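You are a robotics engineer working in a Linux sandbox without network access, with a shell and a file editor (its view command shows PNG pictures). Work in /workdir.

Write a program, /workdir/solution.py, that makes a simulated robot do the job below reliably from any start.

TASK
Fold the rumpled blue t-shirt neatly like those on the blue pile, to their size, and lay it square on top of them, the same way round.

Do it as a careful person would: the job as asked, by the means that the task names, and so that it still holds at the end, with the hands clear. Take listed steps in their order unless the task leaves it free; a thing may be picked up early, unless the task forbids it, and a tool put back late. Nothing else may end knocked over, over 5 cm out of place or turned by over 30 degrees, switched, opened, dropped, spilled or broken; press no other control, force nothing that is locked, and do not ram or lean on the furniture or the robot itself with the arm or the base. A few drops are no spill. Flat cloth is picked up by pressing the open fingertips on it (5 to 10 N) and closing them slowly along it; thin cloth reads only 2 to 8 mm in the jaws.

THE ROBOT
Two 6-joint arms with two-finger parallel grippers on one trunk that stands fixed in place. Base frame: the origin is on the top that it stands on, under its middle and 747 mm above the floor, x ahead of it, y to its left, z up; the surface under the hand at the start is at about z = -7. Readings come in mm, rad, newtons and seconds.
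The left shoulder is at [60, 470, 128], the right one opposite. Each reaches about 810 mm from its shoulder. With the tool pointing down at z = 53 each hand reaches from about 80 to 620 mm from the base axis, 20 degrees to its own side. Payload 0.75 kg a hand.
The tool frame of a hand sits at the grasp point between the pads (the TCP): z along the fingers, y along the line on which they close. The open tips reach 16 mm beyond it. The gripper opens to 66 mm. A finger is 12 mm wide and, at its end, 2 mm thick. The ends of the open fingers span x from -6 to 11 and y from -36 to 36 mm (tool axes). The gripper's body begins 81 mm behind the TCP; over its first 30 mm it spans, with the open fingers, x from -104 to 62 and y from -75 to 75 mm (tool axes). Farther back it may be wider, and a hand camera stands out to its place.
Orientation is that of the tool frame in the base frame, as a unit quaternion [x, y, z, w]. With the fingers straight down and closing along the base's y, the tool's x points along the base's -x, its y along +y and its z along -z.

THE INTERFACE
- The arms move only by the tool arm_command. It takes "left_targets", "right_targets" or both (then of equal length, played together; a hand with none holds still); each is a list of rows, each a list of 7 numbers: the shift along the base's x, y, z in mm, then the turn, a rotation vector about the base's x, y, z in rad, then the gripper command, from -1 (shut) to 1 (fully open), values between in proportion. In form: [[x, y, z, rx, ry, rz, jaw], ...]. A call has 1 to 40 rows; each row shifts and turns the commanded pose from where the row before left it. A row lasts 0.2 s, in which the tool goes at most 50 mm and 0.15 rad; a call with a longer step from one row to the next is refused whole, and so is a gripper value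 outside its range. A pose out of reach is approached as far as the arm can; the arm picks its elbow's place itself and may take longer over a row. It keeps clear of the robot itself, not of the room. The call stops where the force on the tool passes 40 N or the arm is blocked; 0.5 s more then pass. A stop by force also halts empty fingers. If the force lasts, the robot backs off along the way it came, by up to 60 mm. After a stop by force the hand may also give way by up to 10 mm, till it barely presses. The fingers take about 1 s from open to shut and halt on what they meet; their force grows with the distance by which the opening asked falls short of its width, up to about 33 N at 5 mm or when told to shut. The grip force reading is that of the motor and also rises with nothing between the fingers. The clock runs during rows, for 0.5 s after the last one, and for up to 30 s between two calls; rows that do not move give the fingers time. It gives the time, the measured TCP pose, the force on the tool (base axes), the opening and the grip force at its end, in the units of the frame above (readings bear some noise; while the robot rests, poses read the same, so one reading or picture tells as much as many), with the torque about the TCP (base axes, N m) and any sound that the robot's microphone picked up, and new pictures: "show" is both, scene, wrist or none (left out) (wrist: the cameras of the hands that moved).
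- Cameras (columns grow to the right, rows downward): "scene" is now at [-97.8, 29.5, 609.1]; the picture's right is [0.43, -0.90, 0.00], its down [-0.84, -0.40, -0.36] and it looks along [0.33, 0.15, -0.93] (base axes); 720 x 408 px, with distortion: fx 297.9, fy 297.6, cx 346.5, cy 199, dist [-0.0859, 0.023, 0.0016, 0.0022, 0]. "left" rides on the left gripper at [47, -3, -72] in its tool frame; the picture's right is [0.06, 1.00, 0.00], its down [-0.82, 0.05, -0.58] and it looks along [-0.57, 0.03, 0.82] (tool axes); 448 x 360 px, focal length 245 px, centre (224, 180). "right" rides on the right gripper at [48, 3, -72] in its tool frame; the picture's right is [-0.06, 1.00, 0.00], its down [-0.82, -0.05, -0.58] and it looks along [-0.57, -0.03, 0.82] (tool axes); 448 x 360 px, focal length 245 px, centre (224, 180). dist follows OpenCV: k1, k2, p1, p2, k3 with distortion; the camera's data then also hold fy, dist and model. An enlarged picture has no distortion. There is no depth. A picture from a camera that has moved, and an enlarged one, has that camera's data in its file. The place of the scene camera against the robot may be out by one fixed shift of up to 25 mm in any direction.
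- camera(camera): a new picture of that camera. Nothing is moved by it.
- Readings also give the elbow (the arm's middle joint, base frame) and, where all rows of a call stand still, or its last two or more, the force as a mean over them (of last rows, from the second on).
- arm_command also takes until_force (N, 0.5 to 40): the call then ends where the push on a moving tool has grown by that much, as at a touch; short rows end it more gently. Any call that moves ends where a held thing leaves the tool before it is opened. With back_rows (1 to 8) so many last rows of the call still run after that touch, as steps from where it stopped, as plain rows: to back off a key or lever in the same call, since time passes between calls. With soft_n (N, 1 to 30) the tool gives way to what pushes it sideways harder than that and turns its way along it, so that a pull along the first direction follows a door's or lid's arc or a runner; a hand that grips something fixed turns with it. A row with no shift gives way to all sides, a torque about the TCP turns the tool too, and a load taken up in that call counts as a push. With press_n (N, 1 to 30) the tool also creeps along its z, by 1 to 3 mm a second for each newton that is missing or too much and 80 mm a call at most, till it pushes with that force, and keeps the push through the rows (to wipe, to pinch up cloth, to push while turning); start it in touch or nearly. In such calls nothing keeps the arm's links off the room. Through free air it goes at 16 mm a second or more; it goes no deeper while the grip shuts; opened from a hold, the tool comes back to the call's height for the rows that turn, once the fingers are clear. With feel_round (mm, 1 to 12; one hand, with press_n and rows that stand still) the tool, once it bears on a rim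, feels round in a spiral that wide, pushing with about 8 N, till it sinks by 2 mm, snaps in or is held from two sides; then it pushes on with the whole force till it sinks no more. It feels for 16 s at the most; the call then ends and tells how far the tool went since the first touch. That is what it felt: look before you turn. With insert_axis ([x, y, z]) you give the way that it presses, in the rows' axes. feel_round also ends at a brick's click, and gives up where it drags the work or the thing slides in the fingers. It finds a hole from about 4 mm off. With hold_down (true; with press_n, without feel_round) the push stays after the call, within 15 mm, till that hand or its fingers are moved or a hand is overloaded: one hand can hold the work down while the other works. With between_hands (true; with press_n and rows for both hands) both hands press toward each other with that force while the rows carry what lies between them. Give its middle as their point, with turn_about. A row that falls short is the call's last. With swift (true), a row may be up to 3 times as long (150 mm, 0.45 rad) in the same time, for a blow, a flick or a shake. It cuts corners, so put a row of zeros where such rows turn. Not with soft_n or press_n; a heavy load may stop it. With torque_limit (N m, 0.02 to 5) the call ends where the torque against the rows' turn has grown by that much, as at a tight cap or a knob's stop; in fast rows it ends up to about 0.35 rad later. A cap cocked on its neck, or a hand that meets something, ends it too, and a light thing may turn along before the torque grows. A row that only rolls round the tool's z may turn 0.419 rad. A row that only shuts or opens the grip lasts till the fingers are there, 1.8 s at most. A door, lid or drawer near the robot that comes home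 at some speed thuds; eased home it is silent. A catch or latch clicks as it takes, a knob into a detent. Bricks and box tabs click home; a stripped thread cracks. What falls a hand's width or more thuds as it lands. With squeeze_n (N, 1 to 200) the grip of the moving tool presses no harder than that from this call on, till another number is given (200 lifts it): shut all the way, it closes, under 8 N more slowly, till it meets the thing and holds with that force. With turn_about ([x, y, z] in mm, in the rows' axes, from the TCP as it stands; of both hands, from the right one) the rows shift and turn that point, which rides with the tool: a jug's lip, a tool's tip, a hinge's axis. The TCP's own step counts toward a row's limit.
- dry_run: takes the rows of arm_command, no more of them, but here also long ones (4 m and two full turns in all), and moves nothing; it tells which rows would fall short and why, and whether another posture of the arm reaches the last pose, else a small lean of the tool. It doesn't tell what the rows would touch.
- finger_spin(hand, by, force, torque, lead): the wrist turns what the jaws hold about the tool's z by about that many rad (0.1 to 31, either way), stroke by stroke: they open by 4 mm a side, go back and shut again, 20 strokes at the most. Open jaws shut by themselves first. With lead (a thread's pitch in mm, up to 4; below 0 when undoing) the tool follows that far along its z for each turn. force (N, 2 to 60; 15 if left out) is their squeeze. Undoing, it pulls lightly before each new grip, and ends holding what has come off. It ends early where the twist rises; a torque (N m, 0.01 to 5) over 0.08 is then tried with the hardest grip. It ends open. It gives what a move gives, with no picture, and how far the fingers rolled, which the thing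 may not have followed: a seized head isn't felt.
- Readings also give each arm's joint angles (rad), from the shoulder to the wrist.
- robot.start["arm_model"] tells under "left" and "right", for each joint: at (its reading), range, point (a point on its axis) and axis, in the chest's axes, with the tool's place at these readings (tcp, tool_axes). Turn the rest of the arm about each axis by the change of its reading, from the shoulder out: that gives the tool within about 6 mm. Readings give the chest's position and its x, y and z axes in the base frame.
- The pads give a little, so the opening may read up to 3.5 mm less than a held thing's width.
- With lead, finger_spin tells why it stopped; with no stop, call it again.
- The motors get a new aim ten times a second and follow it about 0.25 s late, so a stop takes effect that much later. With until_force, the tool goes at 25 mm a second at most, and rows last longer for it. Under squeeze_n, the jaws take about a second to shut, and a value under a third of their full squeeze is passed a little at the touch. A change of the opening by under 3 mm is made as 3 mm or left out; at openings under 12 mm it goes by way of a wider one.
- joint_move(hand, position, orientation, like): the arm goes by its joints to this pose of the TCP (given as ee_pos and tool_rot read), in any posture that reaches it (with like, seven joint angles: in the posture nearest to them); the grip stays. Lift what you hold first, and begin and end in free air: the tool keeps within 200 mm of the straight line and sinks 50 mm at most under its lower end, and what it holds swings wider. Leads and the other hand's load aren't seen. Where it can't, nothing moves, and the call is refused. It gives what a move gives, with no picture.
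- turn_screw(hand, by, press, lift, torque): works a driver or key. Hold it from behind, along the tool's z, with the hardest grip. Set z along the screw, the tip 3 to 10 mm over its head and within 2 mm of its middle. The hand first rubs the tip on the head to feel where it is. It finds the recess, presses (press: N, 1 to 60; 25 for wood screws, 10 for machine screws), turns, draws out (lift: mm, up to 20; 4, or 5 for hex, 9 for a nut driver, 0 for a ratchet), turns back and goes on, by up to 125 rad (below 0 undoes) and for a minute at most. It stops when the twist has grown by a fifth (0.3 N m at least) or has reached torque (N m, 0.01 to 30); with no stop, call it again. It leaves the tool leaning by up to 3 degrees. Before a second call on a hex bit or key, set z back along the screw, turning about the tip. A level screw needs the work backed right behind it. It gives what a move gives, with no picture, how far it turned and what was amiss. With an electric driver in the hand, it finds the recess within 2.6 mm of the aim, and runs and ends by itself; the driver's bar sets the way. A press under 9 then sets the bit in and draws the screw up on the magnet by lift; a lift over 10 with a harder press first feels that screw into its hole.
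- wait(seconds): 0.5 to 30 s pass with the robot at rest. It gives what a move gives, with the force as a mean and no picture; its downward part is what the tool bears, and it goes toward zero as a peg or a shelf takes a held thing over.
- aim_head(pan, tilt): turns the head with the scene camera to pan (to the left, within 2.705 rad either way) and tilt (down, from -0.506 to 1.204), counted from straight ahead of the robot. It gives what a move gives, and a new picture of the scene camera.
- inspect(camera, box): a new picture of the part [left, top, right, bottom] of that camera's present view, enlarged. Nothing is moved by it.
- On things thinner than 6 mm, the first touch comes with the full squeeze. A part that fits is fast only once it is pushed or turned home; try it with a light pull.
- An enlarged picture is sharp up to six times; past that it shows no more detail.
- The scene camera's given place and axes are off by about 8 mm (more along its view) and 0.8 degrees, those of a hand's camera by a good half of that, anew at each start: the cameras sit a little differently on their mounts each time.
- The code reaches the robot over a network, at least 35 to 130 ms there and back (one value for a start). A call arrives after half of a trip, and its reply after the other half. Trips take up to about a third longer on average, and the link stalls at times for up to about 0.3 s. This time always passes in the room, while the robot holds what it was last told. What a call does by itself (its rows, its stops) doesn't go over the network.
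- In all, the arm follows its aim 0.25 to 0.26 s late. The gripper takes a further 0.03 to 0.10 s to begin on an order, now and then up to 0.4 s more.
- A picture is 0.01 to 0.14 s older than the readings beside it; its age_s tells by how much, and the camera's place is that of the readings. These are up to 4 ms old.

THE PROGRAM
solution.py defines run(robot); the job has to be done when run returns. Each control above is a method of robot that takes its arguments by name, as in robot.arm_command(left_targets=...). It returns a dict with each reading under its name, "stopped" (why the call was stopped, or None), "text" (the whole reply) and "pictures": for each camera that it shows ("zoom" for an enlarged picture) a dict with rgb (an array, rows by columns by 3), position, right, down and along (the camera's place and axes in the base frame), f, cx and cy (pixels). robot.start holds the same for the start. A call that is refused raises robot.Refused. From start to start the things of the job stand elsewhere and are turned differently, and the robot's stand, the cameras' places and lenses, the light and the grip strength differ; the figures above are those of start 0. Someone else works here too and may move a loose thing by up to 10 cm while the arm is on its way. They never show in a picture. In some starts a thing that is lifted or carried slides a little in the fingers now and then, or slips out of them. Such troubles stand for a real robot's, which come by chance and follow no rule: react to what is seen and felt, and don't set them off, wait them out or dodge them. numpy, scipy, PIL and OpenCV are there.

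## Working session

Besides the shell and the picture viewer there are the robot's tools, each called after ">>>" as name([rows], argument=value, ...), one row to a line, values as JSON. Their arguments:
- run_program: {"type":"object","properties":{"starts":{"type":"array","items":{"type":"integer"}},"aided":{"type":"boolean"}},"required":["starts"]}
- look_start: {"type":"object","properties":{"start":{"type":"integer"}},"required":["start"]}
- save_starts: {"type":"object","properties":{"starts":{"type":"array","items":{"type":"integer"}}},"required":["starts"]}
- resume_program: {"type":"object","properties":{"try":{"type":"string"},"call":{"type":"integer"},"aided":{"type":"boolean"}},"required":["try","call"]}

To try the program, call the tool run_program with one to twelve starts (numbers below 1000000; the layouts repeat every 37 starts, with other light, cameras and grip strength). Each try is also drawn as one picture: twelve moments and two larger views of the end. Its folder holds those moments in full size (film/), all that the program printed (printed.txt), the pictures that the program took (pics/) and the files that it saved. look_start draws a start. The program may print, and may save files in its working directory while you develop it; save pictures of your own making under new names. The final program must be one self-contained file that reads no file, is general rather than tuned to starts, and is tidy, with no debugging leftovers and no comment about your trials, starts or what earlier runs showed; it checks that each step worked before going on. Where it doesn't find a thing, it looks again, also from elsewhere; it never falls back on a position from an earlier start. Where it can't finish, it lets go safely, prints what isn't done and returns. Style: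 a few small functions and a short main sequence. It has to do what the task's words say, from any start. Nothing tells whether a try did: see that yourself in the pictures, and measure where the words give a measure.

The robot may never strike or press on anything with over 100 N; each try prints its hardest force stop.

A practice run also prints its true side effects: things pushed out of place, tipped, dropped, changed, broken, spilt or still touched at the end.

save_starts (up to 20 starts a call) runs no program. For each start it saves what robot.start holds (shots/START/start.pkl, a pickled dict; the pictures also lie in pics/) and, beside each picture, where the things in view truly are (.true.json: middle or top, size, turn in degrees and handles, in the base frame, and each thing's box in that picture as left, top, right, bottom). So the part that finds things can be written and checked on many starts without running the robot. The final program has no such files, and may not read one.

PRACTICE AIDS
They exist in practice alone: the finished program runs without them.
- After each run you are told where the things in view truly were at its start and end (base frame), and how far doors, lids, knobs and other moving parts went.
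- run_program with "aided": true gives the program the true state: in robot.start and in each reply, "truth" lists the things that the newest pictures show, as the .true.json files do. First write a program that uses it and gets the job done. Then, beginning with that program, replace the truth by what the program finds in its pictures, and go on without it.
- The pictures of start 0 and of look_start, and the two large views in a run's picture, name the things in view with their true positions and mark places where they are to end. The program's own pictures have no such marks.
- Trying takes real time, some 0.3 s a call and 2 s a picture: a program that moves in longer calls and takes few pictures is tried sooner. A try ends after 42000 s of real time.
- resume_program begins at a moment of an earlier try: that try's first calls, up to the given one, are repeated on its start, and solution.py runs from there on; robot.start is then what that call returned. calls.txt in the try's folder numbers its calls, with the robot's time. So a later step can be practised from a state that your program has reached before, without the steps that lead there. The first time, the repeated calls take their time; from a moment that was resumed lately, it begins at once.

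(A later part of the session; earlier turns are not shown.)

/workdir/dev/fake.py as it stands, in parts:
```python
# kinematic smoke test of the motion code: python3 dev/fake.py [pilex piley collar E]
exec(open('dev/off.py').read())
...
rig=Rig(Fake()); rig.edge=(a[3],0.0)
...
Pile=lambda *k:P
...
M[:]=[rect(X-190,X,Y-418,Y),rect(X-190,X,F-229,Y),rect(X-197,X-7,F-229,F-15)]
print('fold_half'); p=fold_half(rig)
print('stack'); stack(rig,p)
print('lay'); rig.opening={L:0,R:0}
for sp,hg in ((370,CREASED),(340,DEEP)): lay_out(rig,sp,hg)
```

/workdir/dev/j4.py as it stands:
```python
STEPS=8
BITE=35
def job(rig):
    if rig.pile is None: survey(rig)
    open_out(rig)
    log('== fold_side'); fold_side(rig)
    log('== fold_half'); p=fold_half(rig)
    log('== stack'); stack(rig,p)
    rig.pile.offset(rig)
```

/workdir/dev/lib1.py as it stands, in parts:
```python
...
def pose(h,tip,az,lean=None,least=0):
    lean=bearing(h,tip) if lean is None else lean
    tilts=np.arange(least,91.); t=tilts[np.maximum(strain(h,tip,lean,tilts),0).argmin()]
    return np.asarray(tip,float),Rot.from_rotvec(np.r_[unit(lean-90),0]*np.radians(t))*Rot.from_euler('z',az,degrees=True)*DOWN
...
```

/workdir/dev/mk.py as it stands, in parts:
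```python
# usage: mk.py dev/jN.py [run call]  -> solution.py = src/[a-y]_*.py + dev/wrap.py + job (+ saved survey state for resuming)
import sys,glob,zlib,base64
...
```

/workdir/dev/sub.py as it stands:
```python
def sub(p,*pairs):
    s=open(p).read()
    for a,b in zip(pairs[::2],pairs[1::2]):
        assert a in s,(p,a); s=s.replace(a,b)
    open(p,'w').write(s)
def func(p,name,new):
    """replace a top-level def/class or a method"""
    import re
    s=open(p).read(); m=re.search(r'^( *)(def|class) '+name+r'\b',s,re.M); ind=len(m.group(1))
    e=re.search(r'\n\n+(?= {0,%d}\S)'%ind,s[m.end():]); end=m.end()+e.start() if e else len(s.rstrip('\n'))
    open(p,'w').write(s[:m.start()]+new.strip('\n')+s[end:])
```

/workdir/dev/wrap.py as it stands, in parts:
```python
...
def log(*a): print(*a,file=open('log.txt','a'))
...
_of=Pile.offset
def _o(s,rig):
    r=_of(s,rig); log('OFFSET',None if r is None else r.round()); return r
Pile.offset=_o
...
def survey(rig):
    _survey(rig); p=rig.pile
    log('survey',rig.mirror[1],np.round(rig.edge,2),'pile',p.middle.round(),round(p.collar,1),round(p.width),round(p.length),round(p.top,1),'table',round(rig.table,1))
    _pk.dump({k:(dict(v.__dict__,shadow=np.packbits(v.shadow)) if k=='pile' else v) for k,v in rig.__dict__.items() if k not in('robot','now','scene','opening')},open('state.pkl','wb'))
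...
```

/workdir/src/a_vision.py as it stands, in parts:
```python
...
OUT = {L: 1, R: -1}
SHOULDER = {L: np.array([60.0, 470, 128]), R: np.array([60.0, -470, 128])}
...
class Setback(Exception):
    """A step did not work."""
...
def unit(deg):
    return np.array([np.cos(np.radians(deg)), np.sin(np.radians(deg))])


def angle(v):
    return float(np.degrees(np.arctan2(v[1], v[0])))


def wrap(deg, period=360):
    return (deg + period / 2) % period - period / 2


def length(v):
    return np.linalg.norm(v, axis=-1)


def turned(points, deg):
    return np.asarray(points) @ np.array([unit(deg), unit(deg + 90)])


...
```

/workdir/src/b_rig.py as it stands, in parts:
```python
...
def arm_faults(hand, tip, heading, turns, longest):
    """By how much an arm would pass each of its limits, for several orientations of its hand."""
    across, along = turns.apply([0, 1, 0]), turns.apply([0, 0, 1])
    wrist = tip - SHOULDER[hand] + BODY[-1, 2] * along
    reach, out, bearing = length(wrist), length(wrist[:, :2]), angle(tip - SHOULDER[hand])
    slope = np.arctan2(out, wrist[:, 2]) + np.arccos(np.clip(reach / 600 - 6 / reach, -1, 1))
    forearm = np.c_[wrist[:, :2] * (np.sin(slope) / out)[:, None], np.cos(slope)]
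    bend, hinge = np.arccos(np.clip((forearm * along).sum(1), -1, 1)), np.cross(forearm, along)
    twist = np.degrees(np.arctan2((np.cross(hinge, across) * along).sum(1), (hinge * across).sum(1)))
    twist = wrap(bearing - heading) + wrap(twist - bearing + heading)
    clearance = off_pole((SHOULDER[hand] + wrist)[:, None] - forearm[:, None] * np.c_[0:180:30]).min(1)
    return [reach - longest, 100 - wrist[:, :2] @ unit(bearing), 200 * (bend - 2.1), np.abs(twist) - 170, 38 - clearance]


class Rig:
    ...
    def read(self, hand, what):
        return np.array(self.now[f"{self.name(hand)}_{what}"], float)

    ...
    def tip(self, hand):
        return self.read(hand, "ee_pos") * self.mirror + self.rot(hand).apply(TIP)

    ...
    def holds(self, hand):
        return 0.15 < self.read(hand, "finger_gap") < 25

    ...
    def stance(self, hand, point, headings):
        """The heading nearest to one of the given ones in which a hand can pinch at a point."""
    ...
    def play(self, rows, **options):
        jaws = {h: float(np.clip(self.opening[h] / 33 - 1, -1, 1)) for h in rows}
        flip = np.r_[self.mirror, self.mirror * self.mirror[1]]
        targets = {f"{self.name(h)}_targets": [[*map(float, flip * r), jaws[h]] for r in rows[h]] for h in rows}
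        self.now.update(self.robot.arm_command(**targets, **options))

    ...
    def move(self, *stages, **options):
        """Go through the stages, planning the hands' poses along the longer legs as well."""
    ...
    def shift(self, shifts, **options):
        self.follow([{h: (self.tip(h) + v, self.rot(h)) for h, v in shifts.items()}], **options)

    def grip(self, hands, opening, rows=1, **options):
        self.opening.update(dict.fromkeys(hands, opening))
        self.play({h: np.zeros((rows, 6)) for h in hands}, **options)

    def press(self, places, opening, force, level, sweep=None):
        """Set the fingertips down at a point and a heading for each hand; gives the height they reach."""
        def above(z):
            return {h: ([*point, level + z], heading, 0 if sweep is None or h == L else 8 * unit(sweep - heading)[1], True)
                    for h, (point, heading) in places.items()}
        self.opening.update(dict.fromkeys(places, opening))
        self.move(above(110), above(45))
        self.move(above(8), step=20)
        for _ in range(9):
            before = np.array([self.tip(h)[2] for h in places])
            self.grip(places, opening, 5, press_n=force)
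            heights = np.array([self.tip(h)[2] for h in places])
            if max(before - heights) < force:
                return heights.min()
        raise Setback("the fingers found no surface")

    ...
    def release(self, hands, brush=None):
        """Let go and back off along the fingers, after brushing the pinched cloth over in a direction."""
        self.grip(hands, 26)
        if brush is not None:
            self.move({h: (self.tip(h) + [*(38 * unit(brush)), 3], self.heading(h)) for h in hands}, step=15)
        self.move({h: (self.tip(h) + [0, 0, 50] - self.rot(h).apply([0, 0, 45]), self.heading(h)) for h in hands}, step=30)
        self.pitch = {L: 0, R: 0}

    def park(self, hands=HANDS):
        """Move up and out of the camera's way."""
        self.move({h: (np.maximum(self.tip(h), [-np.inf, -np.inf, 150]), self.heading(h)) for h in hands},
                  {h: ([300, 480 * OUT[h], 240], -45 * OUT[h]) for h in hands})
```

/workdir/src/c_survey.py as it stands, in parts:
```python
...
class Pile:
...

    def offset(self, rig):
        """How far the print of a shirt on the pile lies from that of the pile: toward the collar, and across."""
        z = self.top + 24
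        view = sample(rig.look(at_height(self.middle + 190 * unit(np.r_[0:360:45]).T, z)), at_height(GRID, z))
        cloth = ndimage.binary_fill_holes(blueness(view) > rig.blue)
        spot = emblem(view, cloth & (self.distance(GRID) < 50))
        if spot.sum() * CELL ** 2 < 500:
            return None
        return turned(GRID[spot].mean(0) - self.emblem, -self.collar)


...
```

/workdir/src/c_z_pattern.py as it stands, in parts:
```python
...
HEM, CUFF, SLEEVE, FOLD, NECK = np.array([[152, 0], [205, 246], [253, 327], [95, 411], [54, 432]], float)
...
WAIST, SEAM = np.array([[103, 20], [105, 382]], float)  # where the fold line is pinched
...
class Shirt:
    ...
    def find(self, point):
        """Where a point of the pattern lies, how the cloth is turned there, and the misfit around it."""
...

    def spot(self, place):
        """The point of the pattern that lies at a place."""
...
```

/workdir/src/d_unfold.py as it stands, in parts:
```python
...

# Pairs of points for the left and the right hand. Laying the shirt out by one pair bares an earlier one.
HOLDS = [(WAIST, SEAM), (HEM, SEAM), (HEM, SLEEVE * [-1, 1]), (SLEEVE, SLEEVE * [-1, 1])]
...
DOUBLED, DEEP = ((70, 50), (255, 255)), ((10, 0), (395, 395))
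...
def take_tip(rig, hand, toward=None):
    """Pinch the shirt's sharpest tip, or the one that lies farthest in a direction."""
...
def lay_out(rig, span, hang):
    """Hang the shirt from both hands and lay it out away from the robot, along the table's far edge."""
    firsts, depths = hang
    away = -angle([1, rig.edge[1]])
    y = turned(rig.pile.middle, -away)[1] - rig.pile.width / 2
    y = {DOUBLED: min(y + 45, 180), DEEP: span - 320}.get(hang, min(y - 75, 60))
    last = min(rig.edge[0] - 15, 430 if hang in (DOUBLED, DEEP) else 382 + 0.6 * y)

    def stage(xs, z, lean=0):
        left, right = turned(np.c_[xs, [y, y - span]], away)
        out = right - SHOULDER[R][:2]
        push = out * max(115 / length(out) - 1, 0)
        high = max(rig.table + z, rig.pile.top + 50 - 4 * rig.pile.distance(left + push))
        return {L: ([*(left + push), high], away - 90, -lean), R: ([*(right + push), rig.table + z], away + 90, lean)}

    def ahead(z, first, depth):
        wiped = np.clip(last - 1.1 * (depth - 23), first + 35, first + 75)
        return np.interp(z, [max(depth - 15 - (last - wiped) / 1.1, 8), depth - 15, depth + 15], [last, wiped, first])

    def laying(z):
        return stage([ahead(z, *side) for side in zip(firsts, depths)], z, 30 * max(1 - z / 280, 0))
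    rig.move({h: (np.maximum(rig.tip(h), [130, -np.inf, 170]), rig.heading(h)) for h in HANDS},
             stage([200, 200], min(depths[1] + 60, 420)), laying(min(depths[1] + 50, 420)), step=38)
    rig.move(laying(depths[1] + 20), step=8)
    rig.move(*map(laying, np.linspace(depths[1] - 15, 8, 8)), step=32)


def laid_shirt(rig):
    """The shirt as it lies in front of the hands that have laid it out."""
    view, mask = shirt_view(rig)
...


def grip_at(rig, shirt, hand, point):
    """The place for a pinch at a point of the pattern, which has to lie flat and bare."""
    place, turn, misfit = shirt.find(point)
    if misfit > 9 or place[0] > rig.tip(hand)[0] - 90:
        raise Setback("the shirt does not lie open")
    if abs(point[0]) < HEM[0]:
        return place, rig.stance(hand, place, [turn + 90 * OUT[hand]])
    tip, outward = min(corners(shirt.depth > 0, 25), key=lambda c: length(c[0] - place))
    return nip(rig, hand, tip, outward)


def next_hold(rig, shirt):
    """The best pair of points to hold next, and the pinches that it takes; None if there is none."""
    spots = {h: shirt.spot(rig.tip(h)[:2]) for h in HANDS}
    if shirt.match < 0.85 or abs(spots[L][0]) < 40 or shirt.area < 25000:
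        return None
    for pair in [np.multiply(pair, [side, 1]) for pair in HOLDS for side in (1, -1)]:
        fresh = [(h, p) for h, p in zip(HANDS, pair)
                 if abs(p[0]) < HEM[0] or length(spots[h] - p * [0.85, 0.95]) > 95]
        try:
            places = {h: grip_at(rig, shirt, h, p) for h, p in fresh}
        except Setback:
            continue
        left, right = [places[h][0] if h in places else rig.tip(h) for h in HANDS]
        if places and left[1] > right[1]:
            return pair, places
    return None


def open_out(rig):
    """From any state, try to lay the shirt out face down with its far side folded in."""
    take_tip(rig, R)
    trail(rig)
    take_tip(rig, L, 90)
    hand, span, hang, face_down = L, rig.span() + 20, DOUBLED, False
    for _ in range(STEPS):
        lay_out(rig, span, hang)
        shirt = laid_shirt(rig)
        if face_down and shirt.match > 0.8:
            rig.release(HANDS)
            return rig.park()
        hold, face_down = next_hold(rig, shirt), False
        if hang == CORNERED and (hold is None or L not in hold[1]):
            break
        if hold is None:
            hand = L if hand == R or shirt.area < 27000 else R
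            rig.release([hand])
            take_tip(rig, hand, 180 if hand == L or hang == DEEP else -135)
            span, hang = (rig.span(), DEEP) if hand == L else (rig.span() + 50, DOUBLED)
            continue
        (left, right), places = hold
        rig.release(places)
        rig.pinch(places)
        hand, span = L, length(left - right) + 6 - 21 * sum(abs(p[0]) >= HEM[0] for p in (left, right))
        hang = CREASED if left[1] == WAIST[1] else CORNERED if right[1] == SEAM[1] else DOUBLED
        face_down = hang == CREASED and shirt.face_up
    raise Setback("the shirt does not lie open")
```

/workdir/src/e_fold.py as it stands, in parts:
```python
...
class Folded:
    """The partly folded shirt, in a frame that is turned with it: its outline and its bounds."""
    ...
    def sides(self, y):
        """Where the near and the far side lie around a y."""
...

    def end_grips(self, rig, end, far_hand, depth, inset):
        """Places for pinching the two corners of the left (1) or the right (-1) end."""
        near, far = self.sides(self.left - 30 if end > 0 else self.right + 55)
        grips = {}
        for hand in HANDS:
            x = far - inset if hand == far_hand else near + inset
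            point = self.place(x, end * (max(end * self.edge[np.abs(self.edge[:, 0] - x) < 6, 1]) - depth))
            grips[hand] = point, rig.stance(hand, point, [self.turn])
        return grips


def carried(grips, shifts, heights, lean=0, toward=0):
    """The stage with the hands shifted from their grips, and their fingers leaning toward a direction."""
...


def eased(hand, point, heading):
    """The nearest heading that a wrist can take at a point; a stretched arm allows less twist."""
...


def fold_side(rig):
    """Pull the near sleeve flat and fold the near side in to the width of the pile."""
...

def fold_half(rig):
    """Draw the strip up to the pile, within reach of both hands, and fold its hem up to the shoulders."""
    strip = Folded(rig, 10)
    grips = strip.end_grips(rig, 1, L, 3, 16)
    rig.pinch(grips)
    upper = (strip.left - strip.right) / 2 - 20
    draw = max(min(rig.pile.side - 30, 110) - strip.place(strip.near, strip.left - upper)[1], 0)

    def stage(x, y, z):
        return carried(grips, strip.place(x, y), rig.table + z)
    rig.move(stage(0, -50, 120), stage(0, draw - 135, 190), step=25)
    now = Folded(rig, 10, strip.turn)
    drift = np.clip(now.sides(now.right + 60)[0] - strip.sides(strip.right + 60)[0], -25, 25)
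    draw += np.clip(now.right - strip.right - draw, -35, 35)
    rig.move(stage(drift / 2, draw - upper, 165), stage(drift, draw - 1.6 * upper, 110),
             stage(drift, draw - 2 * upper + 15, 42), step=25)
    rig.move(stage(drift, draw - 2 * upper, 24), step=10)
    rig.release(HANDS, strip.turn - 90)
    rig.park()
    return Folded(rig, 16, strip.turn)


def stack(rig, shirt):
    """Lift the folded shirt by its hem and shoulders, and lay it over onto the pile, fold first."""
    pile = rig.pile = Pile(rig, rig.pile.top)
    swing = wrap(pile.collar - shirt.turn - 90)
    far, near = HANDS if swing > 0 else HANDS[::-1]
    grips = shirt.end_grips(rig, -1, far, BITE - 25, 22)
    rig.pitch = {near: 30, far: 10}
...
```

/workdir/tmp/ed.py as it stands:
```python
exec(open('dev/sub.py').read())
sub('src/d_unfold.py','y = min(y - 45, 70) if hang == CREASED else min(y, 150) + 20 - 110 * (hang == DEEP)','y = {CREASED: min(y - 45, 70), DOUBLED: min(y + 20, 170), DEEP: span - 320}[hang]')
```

View /workdir/tmp/a.png

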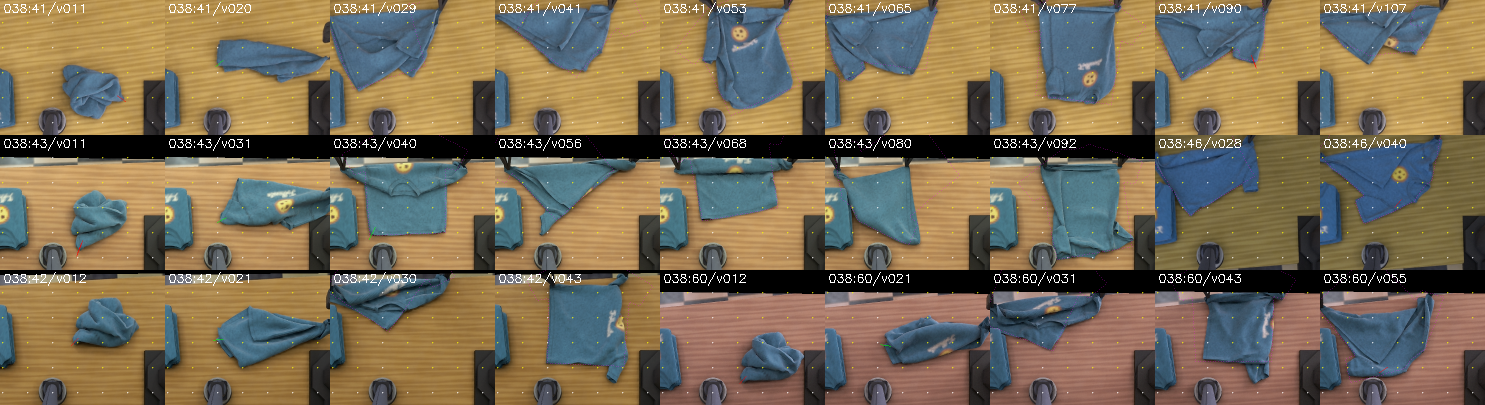

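```bash
cd /workdir && python3 - <<'EOF'
exec(open('dev/sub.py').read())
sub('src/b_rig.py','''    return [reach - longest, 100 - wrist[:, :2] @ unit(bearing), 200 * (bend - 2.1), np.abs(twist) - 170, 38 - clearance]''',
'''    return [reach - longest, 100 - wrist[:, :2] @ unit(bearing), 200 * (bend - 2.1), 400 * (0.3 - bend),
            400 * (along[:, 2] - forearm[:, 2] + 0.1), np.abs(twist) - 170, 38 - clearance]''',
'''    def press(self, places, opening, force, level, sweep=None):''','''    def press(self, places, opening, force, level):''',
'''            return {h: ([*point, level + z], heading, 0 if sweep is None or h == L else 8 * unit(sweep - heading)[1], True)
                    for h, (point, heading) in places.items()}
''','''            return {h: ([*point, level + z], heading, 0, True) for h, (point, heading) in places.items()}
''','''        self.move(above(110), above(45))
''','''        if any(length(self.tip(h) - goal[0]) > 45 for h, goal in above(8).items()):
            self.move(above(110), above(45))
''')
func('src/b_rig.py','pinch','''
    def pinch(self, places, sweep=None, level=None):
        """Pinch up the cloth, trying again more widely with a hand that comes up empty.

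        With a direction to sweep in, one finger pins the cloth while the other gathers all its layers.
        """
        empty = places
        for opening in (40 if sweep is None else 46, 54, 66):
            height = self.press(empty, opening, 8, self.table if level is None else level)
            if sweep is not None:
                self.opening.update(dict.fromkeys(empty, 0))
                self.play({h: [np.r_[opening / 8 * unit(sweep + wrap(heading + 90 - sweep, 180)), 0, 0, 0, 0]] * 4
                           for h, (_, heading) in empty.items()})
            elif level is None:
                self.table = (self.table + np.clip(height - 1, -15, 8)) / 2
            self.grip(empty, 0)
            empty = {h: place for h, place in places.items() if not self.holds(h)}
            if not empty:
                return self.shift(dict.fromkeys(places, [0, 0, 35]))
        raise Setback("the fingers did not catch the cloth")
''')
s=open('src/d_unfold.py').read()
s=s[:s.index('# Pairs of points')]+'''# Pairs of points for the left and the right hand. Laying the shirt out by the second pair bares the first.
HOLDS = [(WAIST, SEAM), (HEM, SEAM)]

# Ways in which the shirt hangs: the x at which each hand begins to lay it down, and how deep it hangs there.
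# Held across its middle it hangs doubled, and held by a side it lands with that side folded in.
DOUBLED, CORNERED, CREASED = ((70, 50), (255, 255)), ((40, -40), (275, 305)), ((70, -40), (235, 305))


'''+s[s.index('def nip'):]
open('src/d_unfold.py','w').write(s)
sub('src/d_unfold.py','''    y = {DOUBLED: min(y + 45, 180), DEEP: span - 320}.get(hang, min(y - 75, 60))
    last = min(rig.edge[0] - 15, 430 if hang in (DOUBLED, DEEP) else 382 + 0.6 * y)
''','''    y = min(y + 45, 180) if hang == DOUBLED else min(y - 75, 60)
    last = min(rig.edge[0] - 16, 430 if hang == DOUBLED else 382 + 0.45 * y)
    wound = 115 * (hang == CORNERED)  # the left hand turns along with the corner that it holds
''','''{L: ([*(left + push), high], away - 90, -lean), R: ([*(right + push), rig.table + z], away + 90, lean)}''',
'''{L: ([*(left + push), high], away - 90 + wound, 0 if wound else -lean),
                R: ([*(right + push), rig.table + z], away + 90, lean)}''')
func('src/d_unfold.py','trail','''
def trail(rig, hand):
    """Let the shirt hang from one hand, lay its lowest point down and take that with the other hand."""
    other, here, side = HANDS[hand == L], rig.tip(hand), OUT[hand]
    x, y = np.clip(rig.edge[0] - 160, 170, 240), -60 if hand == L else min(rig.pile.side - 60, 60)

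    def stage(gone, z):
        return {hand: ([x, y + side * gone, z], -72 * side)}
    rig.release([other])
    rig.park([other])
    rig.move({hand: ([(here[0] + x) / 2, here[1], max(here[2], 250)], rig.heading(hand))}, stage(80, 450), stage(0, 520))
    rig.grip([hand], 0, 4)
    rest = [stage(270, 230), {R: ([240, y - 480, 25], 90)}] if hand == R else [stage(175, 340)]
    rig.move(stage(0, 470), stage(140, 350), *rest, step=32)
    take_tip(rig, other, -90 * side)
''')
func('src/d_unfold.py','grip_at','''
def grip_at(rig, shirt, hand, point):
    """The place for a pinch at a point of the pattern, which has to lie flat and bare."""
    place, turn, misfit = shirt.find(point)
    if misfit > 9 or place[0] > rig.tip(hand)[0] - 90:
        raise Setback("the shirt does not lie open")
    return place, rig.stance(hand, place, [turn + 90 * OUT[hand]])
''')
func('src/d_unfold.py','next_hold','''
def next_hold(rig, shirt):
    """The best pair of points to hold next, and the pinches that it takes; None if there is none."""
    if shirt.match < 0.85 or shirt.area < 45000 or abs(wrap(shirt.pose[2])) < 100:
        return None
    for pair in [np.multiply(pair, [side, 1]) for pair in HOLDS for side in (1, -1)]:
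        kept = pair[0, 1] == HEM[1]
        if kept and length(shirt.spot(rig.tip(L)[:2]) - pair[0]) > 80:
            continue
        try:
            return pair, {h: grip_at(rig, shirt, h, p) for h, p in zip(HANDS, pair) if h == R or not kept}
        except Setback:
            continue
    return None
''')
func('src/d_unfold.py','open_out','''
def pick_up(rig):
    """Get hold of the shirt with one hand, wherever it is; gives that hand."""
    for hand in (R, L):
        if rig.opening[hand] == 0 and rig.holds(hand):
            return hand
    if min(rig.tip(h)[1] * OUT[h] for h in HANDS) < 450:
        rig.release(HANDS)
        rig.park()
    try:
        take_tip(rig, R)
    except Setback:
        if not rig.pile.covered(rig):
            raise
        place = rig.pile.middle - [0, 40]
        rig.pinch({R: (place, angle(place - SHOULDER[R][:2]))}, level=rig.pile.top + 30)
    return R


def open_out(rig):
    """From any state, try to lay the shirt out face down with its far side folded in."""
    trail(rig, pick_up(rig))
    span, hang, face_down = rig.span() + 20, DOUBLED, False
    for _ in range(STEPS):
        lay_out(rig, span, hang)
        shirt = laid_shirt(rig)
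        if face_down and shirt.match > 0.9:
            rig.release(HANDS)
            return rig.park()
        hold = next_hold(rig, shirt)
        if hold is None:
            rig.release([L])
            take_tip(rig, L, 140)
            trail(rig, L)
            span, hang, face_down = DIAGONAL, DOUBLED, False
        else:
            (left, right), places = hold
            rig.release(places)
            rig.pinch(places)
            span, hang = (length(left - right) + 6, CREASED) if L in places else (length(left - right) - 15, CORNERED)
            face_down = hang == CREASED and shirt.face_up
    raise Setback("the shirt does not lie open")
''')
sub('src/d_unfold.py','''    trail(rig, pick_up(rig))
    span, hang, face_down = rig.span() + 20, DOUBLED, False''','''    span, hang, face_down = trail(rig, pick_up(rig)), DOUBLED, False''',
'''            trail(rig, L)
            span, hang, face_down = DIAGONAL, DOUBLED, False''','''            span, hang, face_down = trail(rig, L), DOUBLED, False''',
'''    take_tip(rig, other, -90 * side)
''','''    take_tip(rig, other, -90 * side)
    return rig.span() + 20 if hand == R else length(HEM - SLEEVE * [-1, 1]) - 40
''','''take that with the other hand."""''','''take that with the other hand.

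    Gives the length of cloth between the hands.
    """''')
sub('src/c_survey.py','''    def offset(self, rig):''','''    def covered(self, rig):
        """Whether something lies on the pile."""
        offset = self.offset(rig, 0)
        return offset is None or length(offset) > 6

    def offset(self, rig, thick=24):''','self.top + 24','self.top + thick')
sub('dev/wrap.py','''def _o(s,rig):
    r=_of(s,rig)''','''def _o(s,*a):
    r=_of(s,*a)''')
func('src/e_fold.py','end_grips','''
    def corners(self, end, far_hand, depth):
        """Points near the two corners of the left (1) or the right (-1) end, so far in from that end."""
        near, far = self.sides(self.left - 30 if end > 0 else self.right + 55)
        xs = [far - 18 if h == far_hand else near + 18 for h in HANDS]
        return np.array([[x, end * (max(end * self.edge[np.abs(self.edge[:, 0] - x) < 5, 1]) - depth)] for x in xs])

    def grips(self, rig, points):
        """Places for pinching along the shirt at a point for each hand."""
        return {h: (p, rig.stance(h, p, [self.turn])) for h, p in zip(HANDS, turned(points, self.turn))}
''')
func('src/e_fold.py','fold_half','''
def fold_half(rig):
    """Draw the strip within reach of both hands, fold its hem up and take it together with the shoulders.

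    Gives the angle through which it then has to swing to lie like the pile.
    """
    pile = rig.pile = Pile(rig, rig.pile.top)
    strip = Folded(rig, 10)
    swing = wrap(pile.collar - strip.turn - 90)
    far, near = HANDS if swing > 0 else HANDS[::-1]
    hem, shoulders = strip.corners(1, far, 3), strip.corners(-1, far, 12)
    upper = np.mean(hem - shoulders, axis=0)[1] / 2
    draw = max(min(pile.side - 30, 110) - strip.place(strip.near, strip.left - upper)[1], 0)
    rig.pitch[near] = 25
    grips = strip.grips(rig, hem)
    rig.pinch(grips)
    rig.move(carried(grips, strip.place(0, -50), rig.table + 120),
             carried(grips, strip.place(0, draw - 135), rig.table + 190), step=25)
    now = Folded(rig, 10, strip.turn)
    drift = [now.sides(now.right + 60)[0] - strip.sides(strip.right + 60)[0], now.right - strip.right - draw]
    grips = strip.grips(rig, shoulders + [0, draw] + np.clip(drift, -35, 35))
    rig.move(*[carried(grips, strip.place(0, back), rig.table + z)
               for back, z in ((upper, 165), (0.4 * upper, 110), (15, 42))], step=25)
    rig.move({h: ([*point, rig.table + 20], heading, 0, True) for h, (point, heading) in grips.items()}, step=10)
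    rig.grip(HANDS, 34)
    rig.pinch(grips, strip.turn + 90)
    return swing
''')
func('src/e_fold.py','stack','''
def stack(rig, swing):
    """Lift the folded shirt by its hem and shoulders, and lay it over onto the pile, fold first."""
    pile = rig.pile
    grips = {h: (rig.tip(h)[:2], rig.heading(h)) for h in HANDS}
    middle = (grips[L][0] + grips[R][0]) / 2
    clear = middle + 80 * unit(pile.collar - swing)

    def stage(place, z, part=1):
        points = {h: place + turned(grips[h][0] - middle, part * swing) for h in HANDS}
        arm = points[R] - SHOULDER[R][:2]
        beyond = arm * max(1 - (765 - 0.8 * max(z - 175, 0)) / length(arm), 0)
        return {h: ([*(p - beyond), pile.top + z], eased(h, p, grips[h][1] + part * swing)) for h, p in points.items()}

    def over(back, z):
        return stage(pile.middle + (pile.length / 2 - 52 - back) * unit(pile.collar), z)
    rig.move(stage(clear, 80, 0), stage(clear, 200, 0), stage([230, 100], 230, 0.6), over(190, 215), step=30)
    rig.move(over(190, 190), step=12)
    rig.move(over(190, 160), step=15)
    rig.move(over(130, 145), over(82, 112), over(43, 68), step=20)
    rig.move(over(15, 32), step=15)
    rig.move(over(0, 16), step=8)
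    pile.offset(rig)
    rig.release(HANDS, pile.collar)
    rig.park()
''')
open('dev/j4.py','w').write('''STEPS=8
def job(rig):
    for k in range(3):
        try:
            if rig.pile is None: survey(rig)
            open_out(rig)
            log('== fold_side'); fold_side(rig)
            log('== fold_half'); p=fold_half(rig)
            log('== stack'); stack(rig,p)
            return rig.pile.offset(rig)
        except Setback as e:
            log('SETBACK',e)
            if rig.now['time']>170: return
''')
sub('dev/fake.py',"((370,CREASED),(340,DEEP))","((370,CORNERED),)")
open('dev/fake.py','a').write("take_tip=lambda *a:0; print('trail'); trail(rig,L)\n")
EOF
python3 dev/fake.py 184 232 177 400 | sed -n '/^lay/,$p' | awk 'NR>5&&(NR<12||NR>16)' | cut -c1-90 | grep -v '^   r '; for a in "237 298 183 480" "135 229 3 636" "176 163 186 420"; do echo "== $a"; python3 dev/fake.py $a | sed '/^lay/,$d' | awk '/^[a-z]/{print} /c[0-9][0-9][0-9]/{print}'; done
```

```text
   l [120, 60, 363] h25 r-15 p-15 c22 | r [80, -310, 363] h90 r0 p3 c0
   l [40, 60, 358] h25 r-10 p-18 c16 | r [-40, -310, 358] h90 r0 p-0 c0
   l [40, 60, 328] h25 r-5 p-9 c4 | r [-40, -310, 328] h90 r0 p-0 c0
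   l [40, 60, 293] h25 r0 p-0 c0 | r [35, -310, 293] h90 r0 p-0 c0
   l [118, 60, 253] h25 r0 p-0 c0 | r [85, -310, 253] h90 r5 p-0 c0
   l [162, 60, 212] h25 r0 p-0 c0 | r [135, -310, 212] h90 r10 p-0 c0
trail
   l [348, 60, 131] h25 r0 p-0 c0
   l [312, 60, 250] h25 r-5 p12 c5
   l [276, 40, 350] h-24 r-5 p33 c29
   l [240, 20, 450] h-72 r0 p54 c73
   l [240, -60, 520] h-72 r5 p81 c171
   l [240, -60, 470] h-72 r0 p69 c119
   l [240, 10, 410] h-72 r0 p45 c51
   l [240, 80, 350] h-72 r5 p18 c10
   l [240, 115, 340] h-72 r0 p9 c2
== 237 298 183 480
fold_side
fold_half
   l [356, 176, 193] h-0 r0 p-0 c0 | r [198, 176, 193] h-0 r40 p24 c120
   l [356, -108, 23] h-10 r0 p24 c738 | r [198, -108, 23] h-0 r0 p39 c149
   l [356, -108, 11] h-10 r0 p21 c835 | r [198, -108, 11] h-0 r0 p36 c3
stack
   l [358, 380, 248] h83 r0 p-0 c0 | r [366, 218, 248] h72 r30 p78 c191
   l [360, 386, 218] h83 r0 p-0 c0 | r [368, 224, 218] h72 r20 p75 c191
== 135 229 3 636
fold_side
fold_half
   l [198, 87, 110] h10 r0 p51 c17 | r [356, 87, 110] h-0 r0 p30 c1049
   l [198, 87, 44] h10 r0 p45 c65 | r [356, 87, 44] h-0 r0 p27 c594
   l [198, 87, 8] h10 r0 p39 c5 | r [356, 87, 8] h-0 r0 p24 c467
   l [198, 164, 193] h10 r0 p24 c0 | r [356, 164, 193] h-0 r45 p30 c174
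stack
== 176 163 186 420
fold_side
fold_half
stack
```

```bash
cd /workdir && ls && ls src dev && wc -l src/*.py
```

```text
dev
pics
runs
shots
solution.py
src
start0
tmp
dev:
cal.py
crop.py
e10.py
e11.py
e12.py
e13.py
e14.py
e2.py
e3.py
e4.py
e5.py
e6.py
e7.py
e8.py
e9.py
end.py
fake.py
fit.py
hang.py
j1.py
j2.py
j3.py
j4.py
j5.py
j6.py
j7.py
layouts.pkl
lib0.py
lib1.py
mk.py
off.py
pat.py
show.py
sub.py
sum.sh
tops.py
tv.py
util.py
wrap.py
zoom.py

src:
a_vision.py
b_rig.py
c_survey.py
c_z_pattern.py
d_unfold.py
e_fold.py
  171 src/a_vision.py
  241 src/b_rig.py
   71 src/c_survey.py
   47 src/c_z_pattern.py
  155 src/d_unfold.py
  128 src/e_fold.py
  813 total
```

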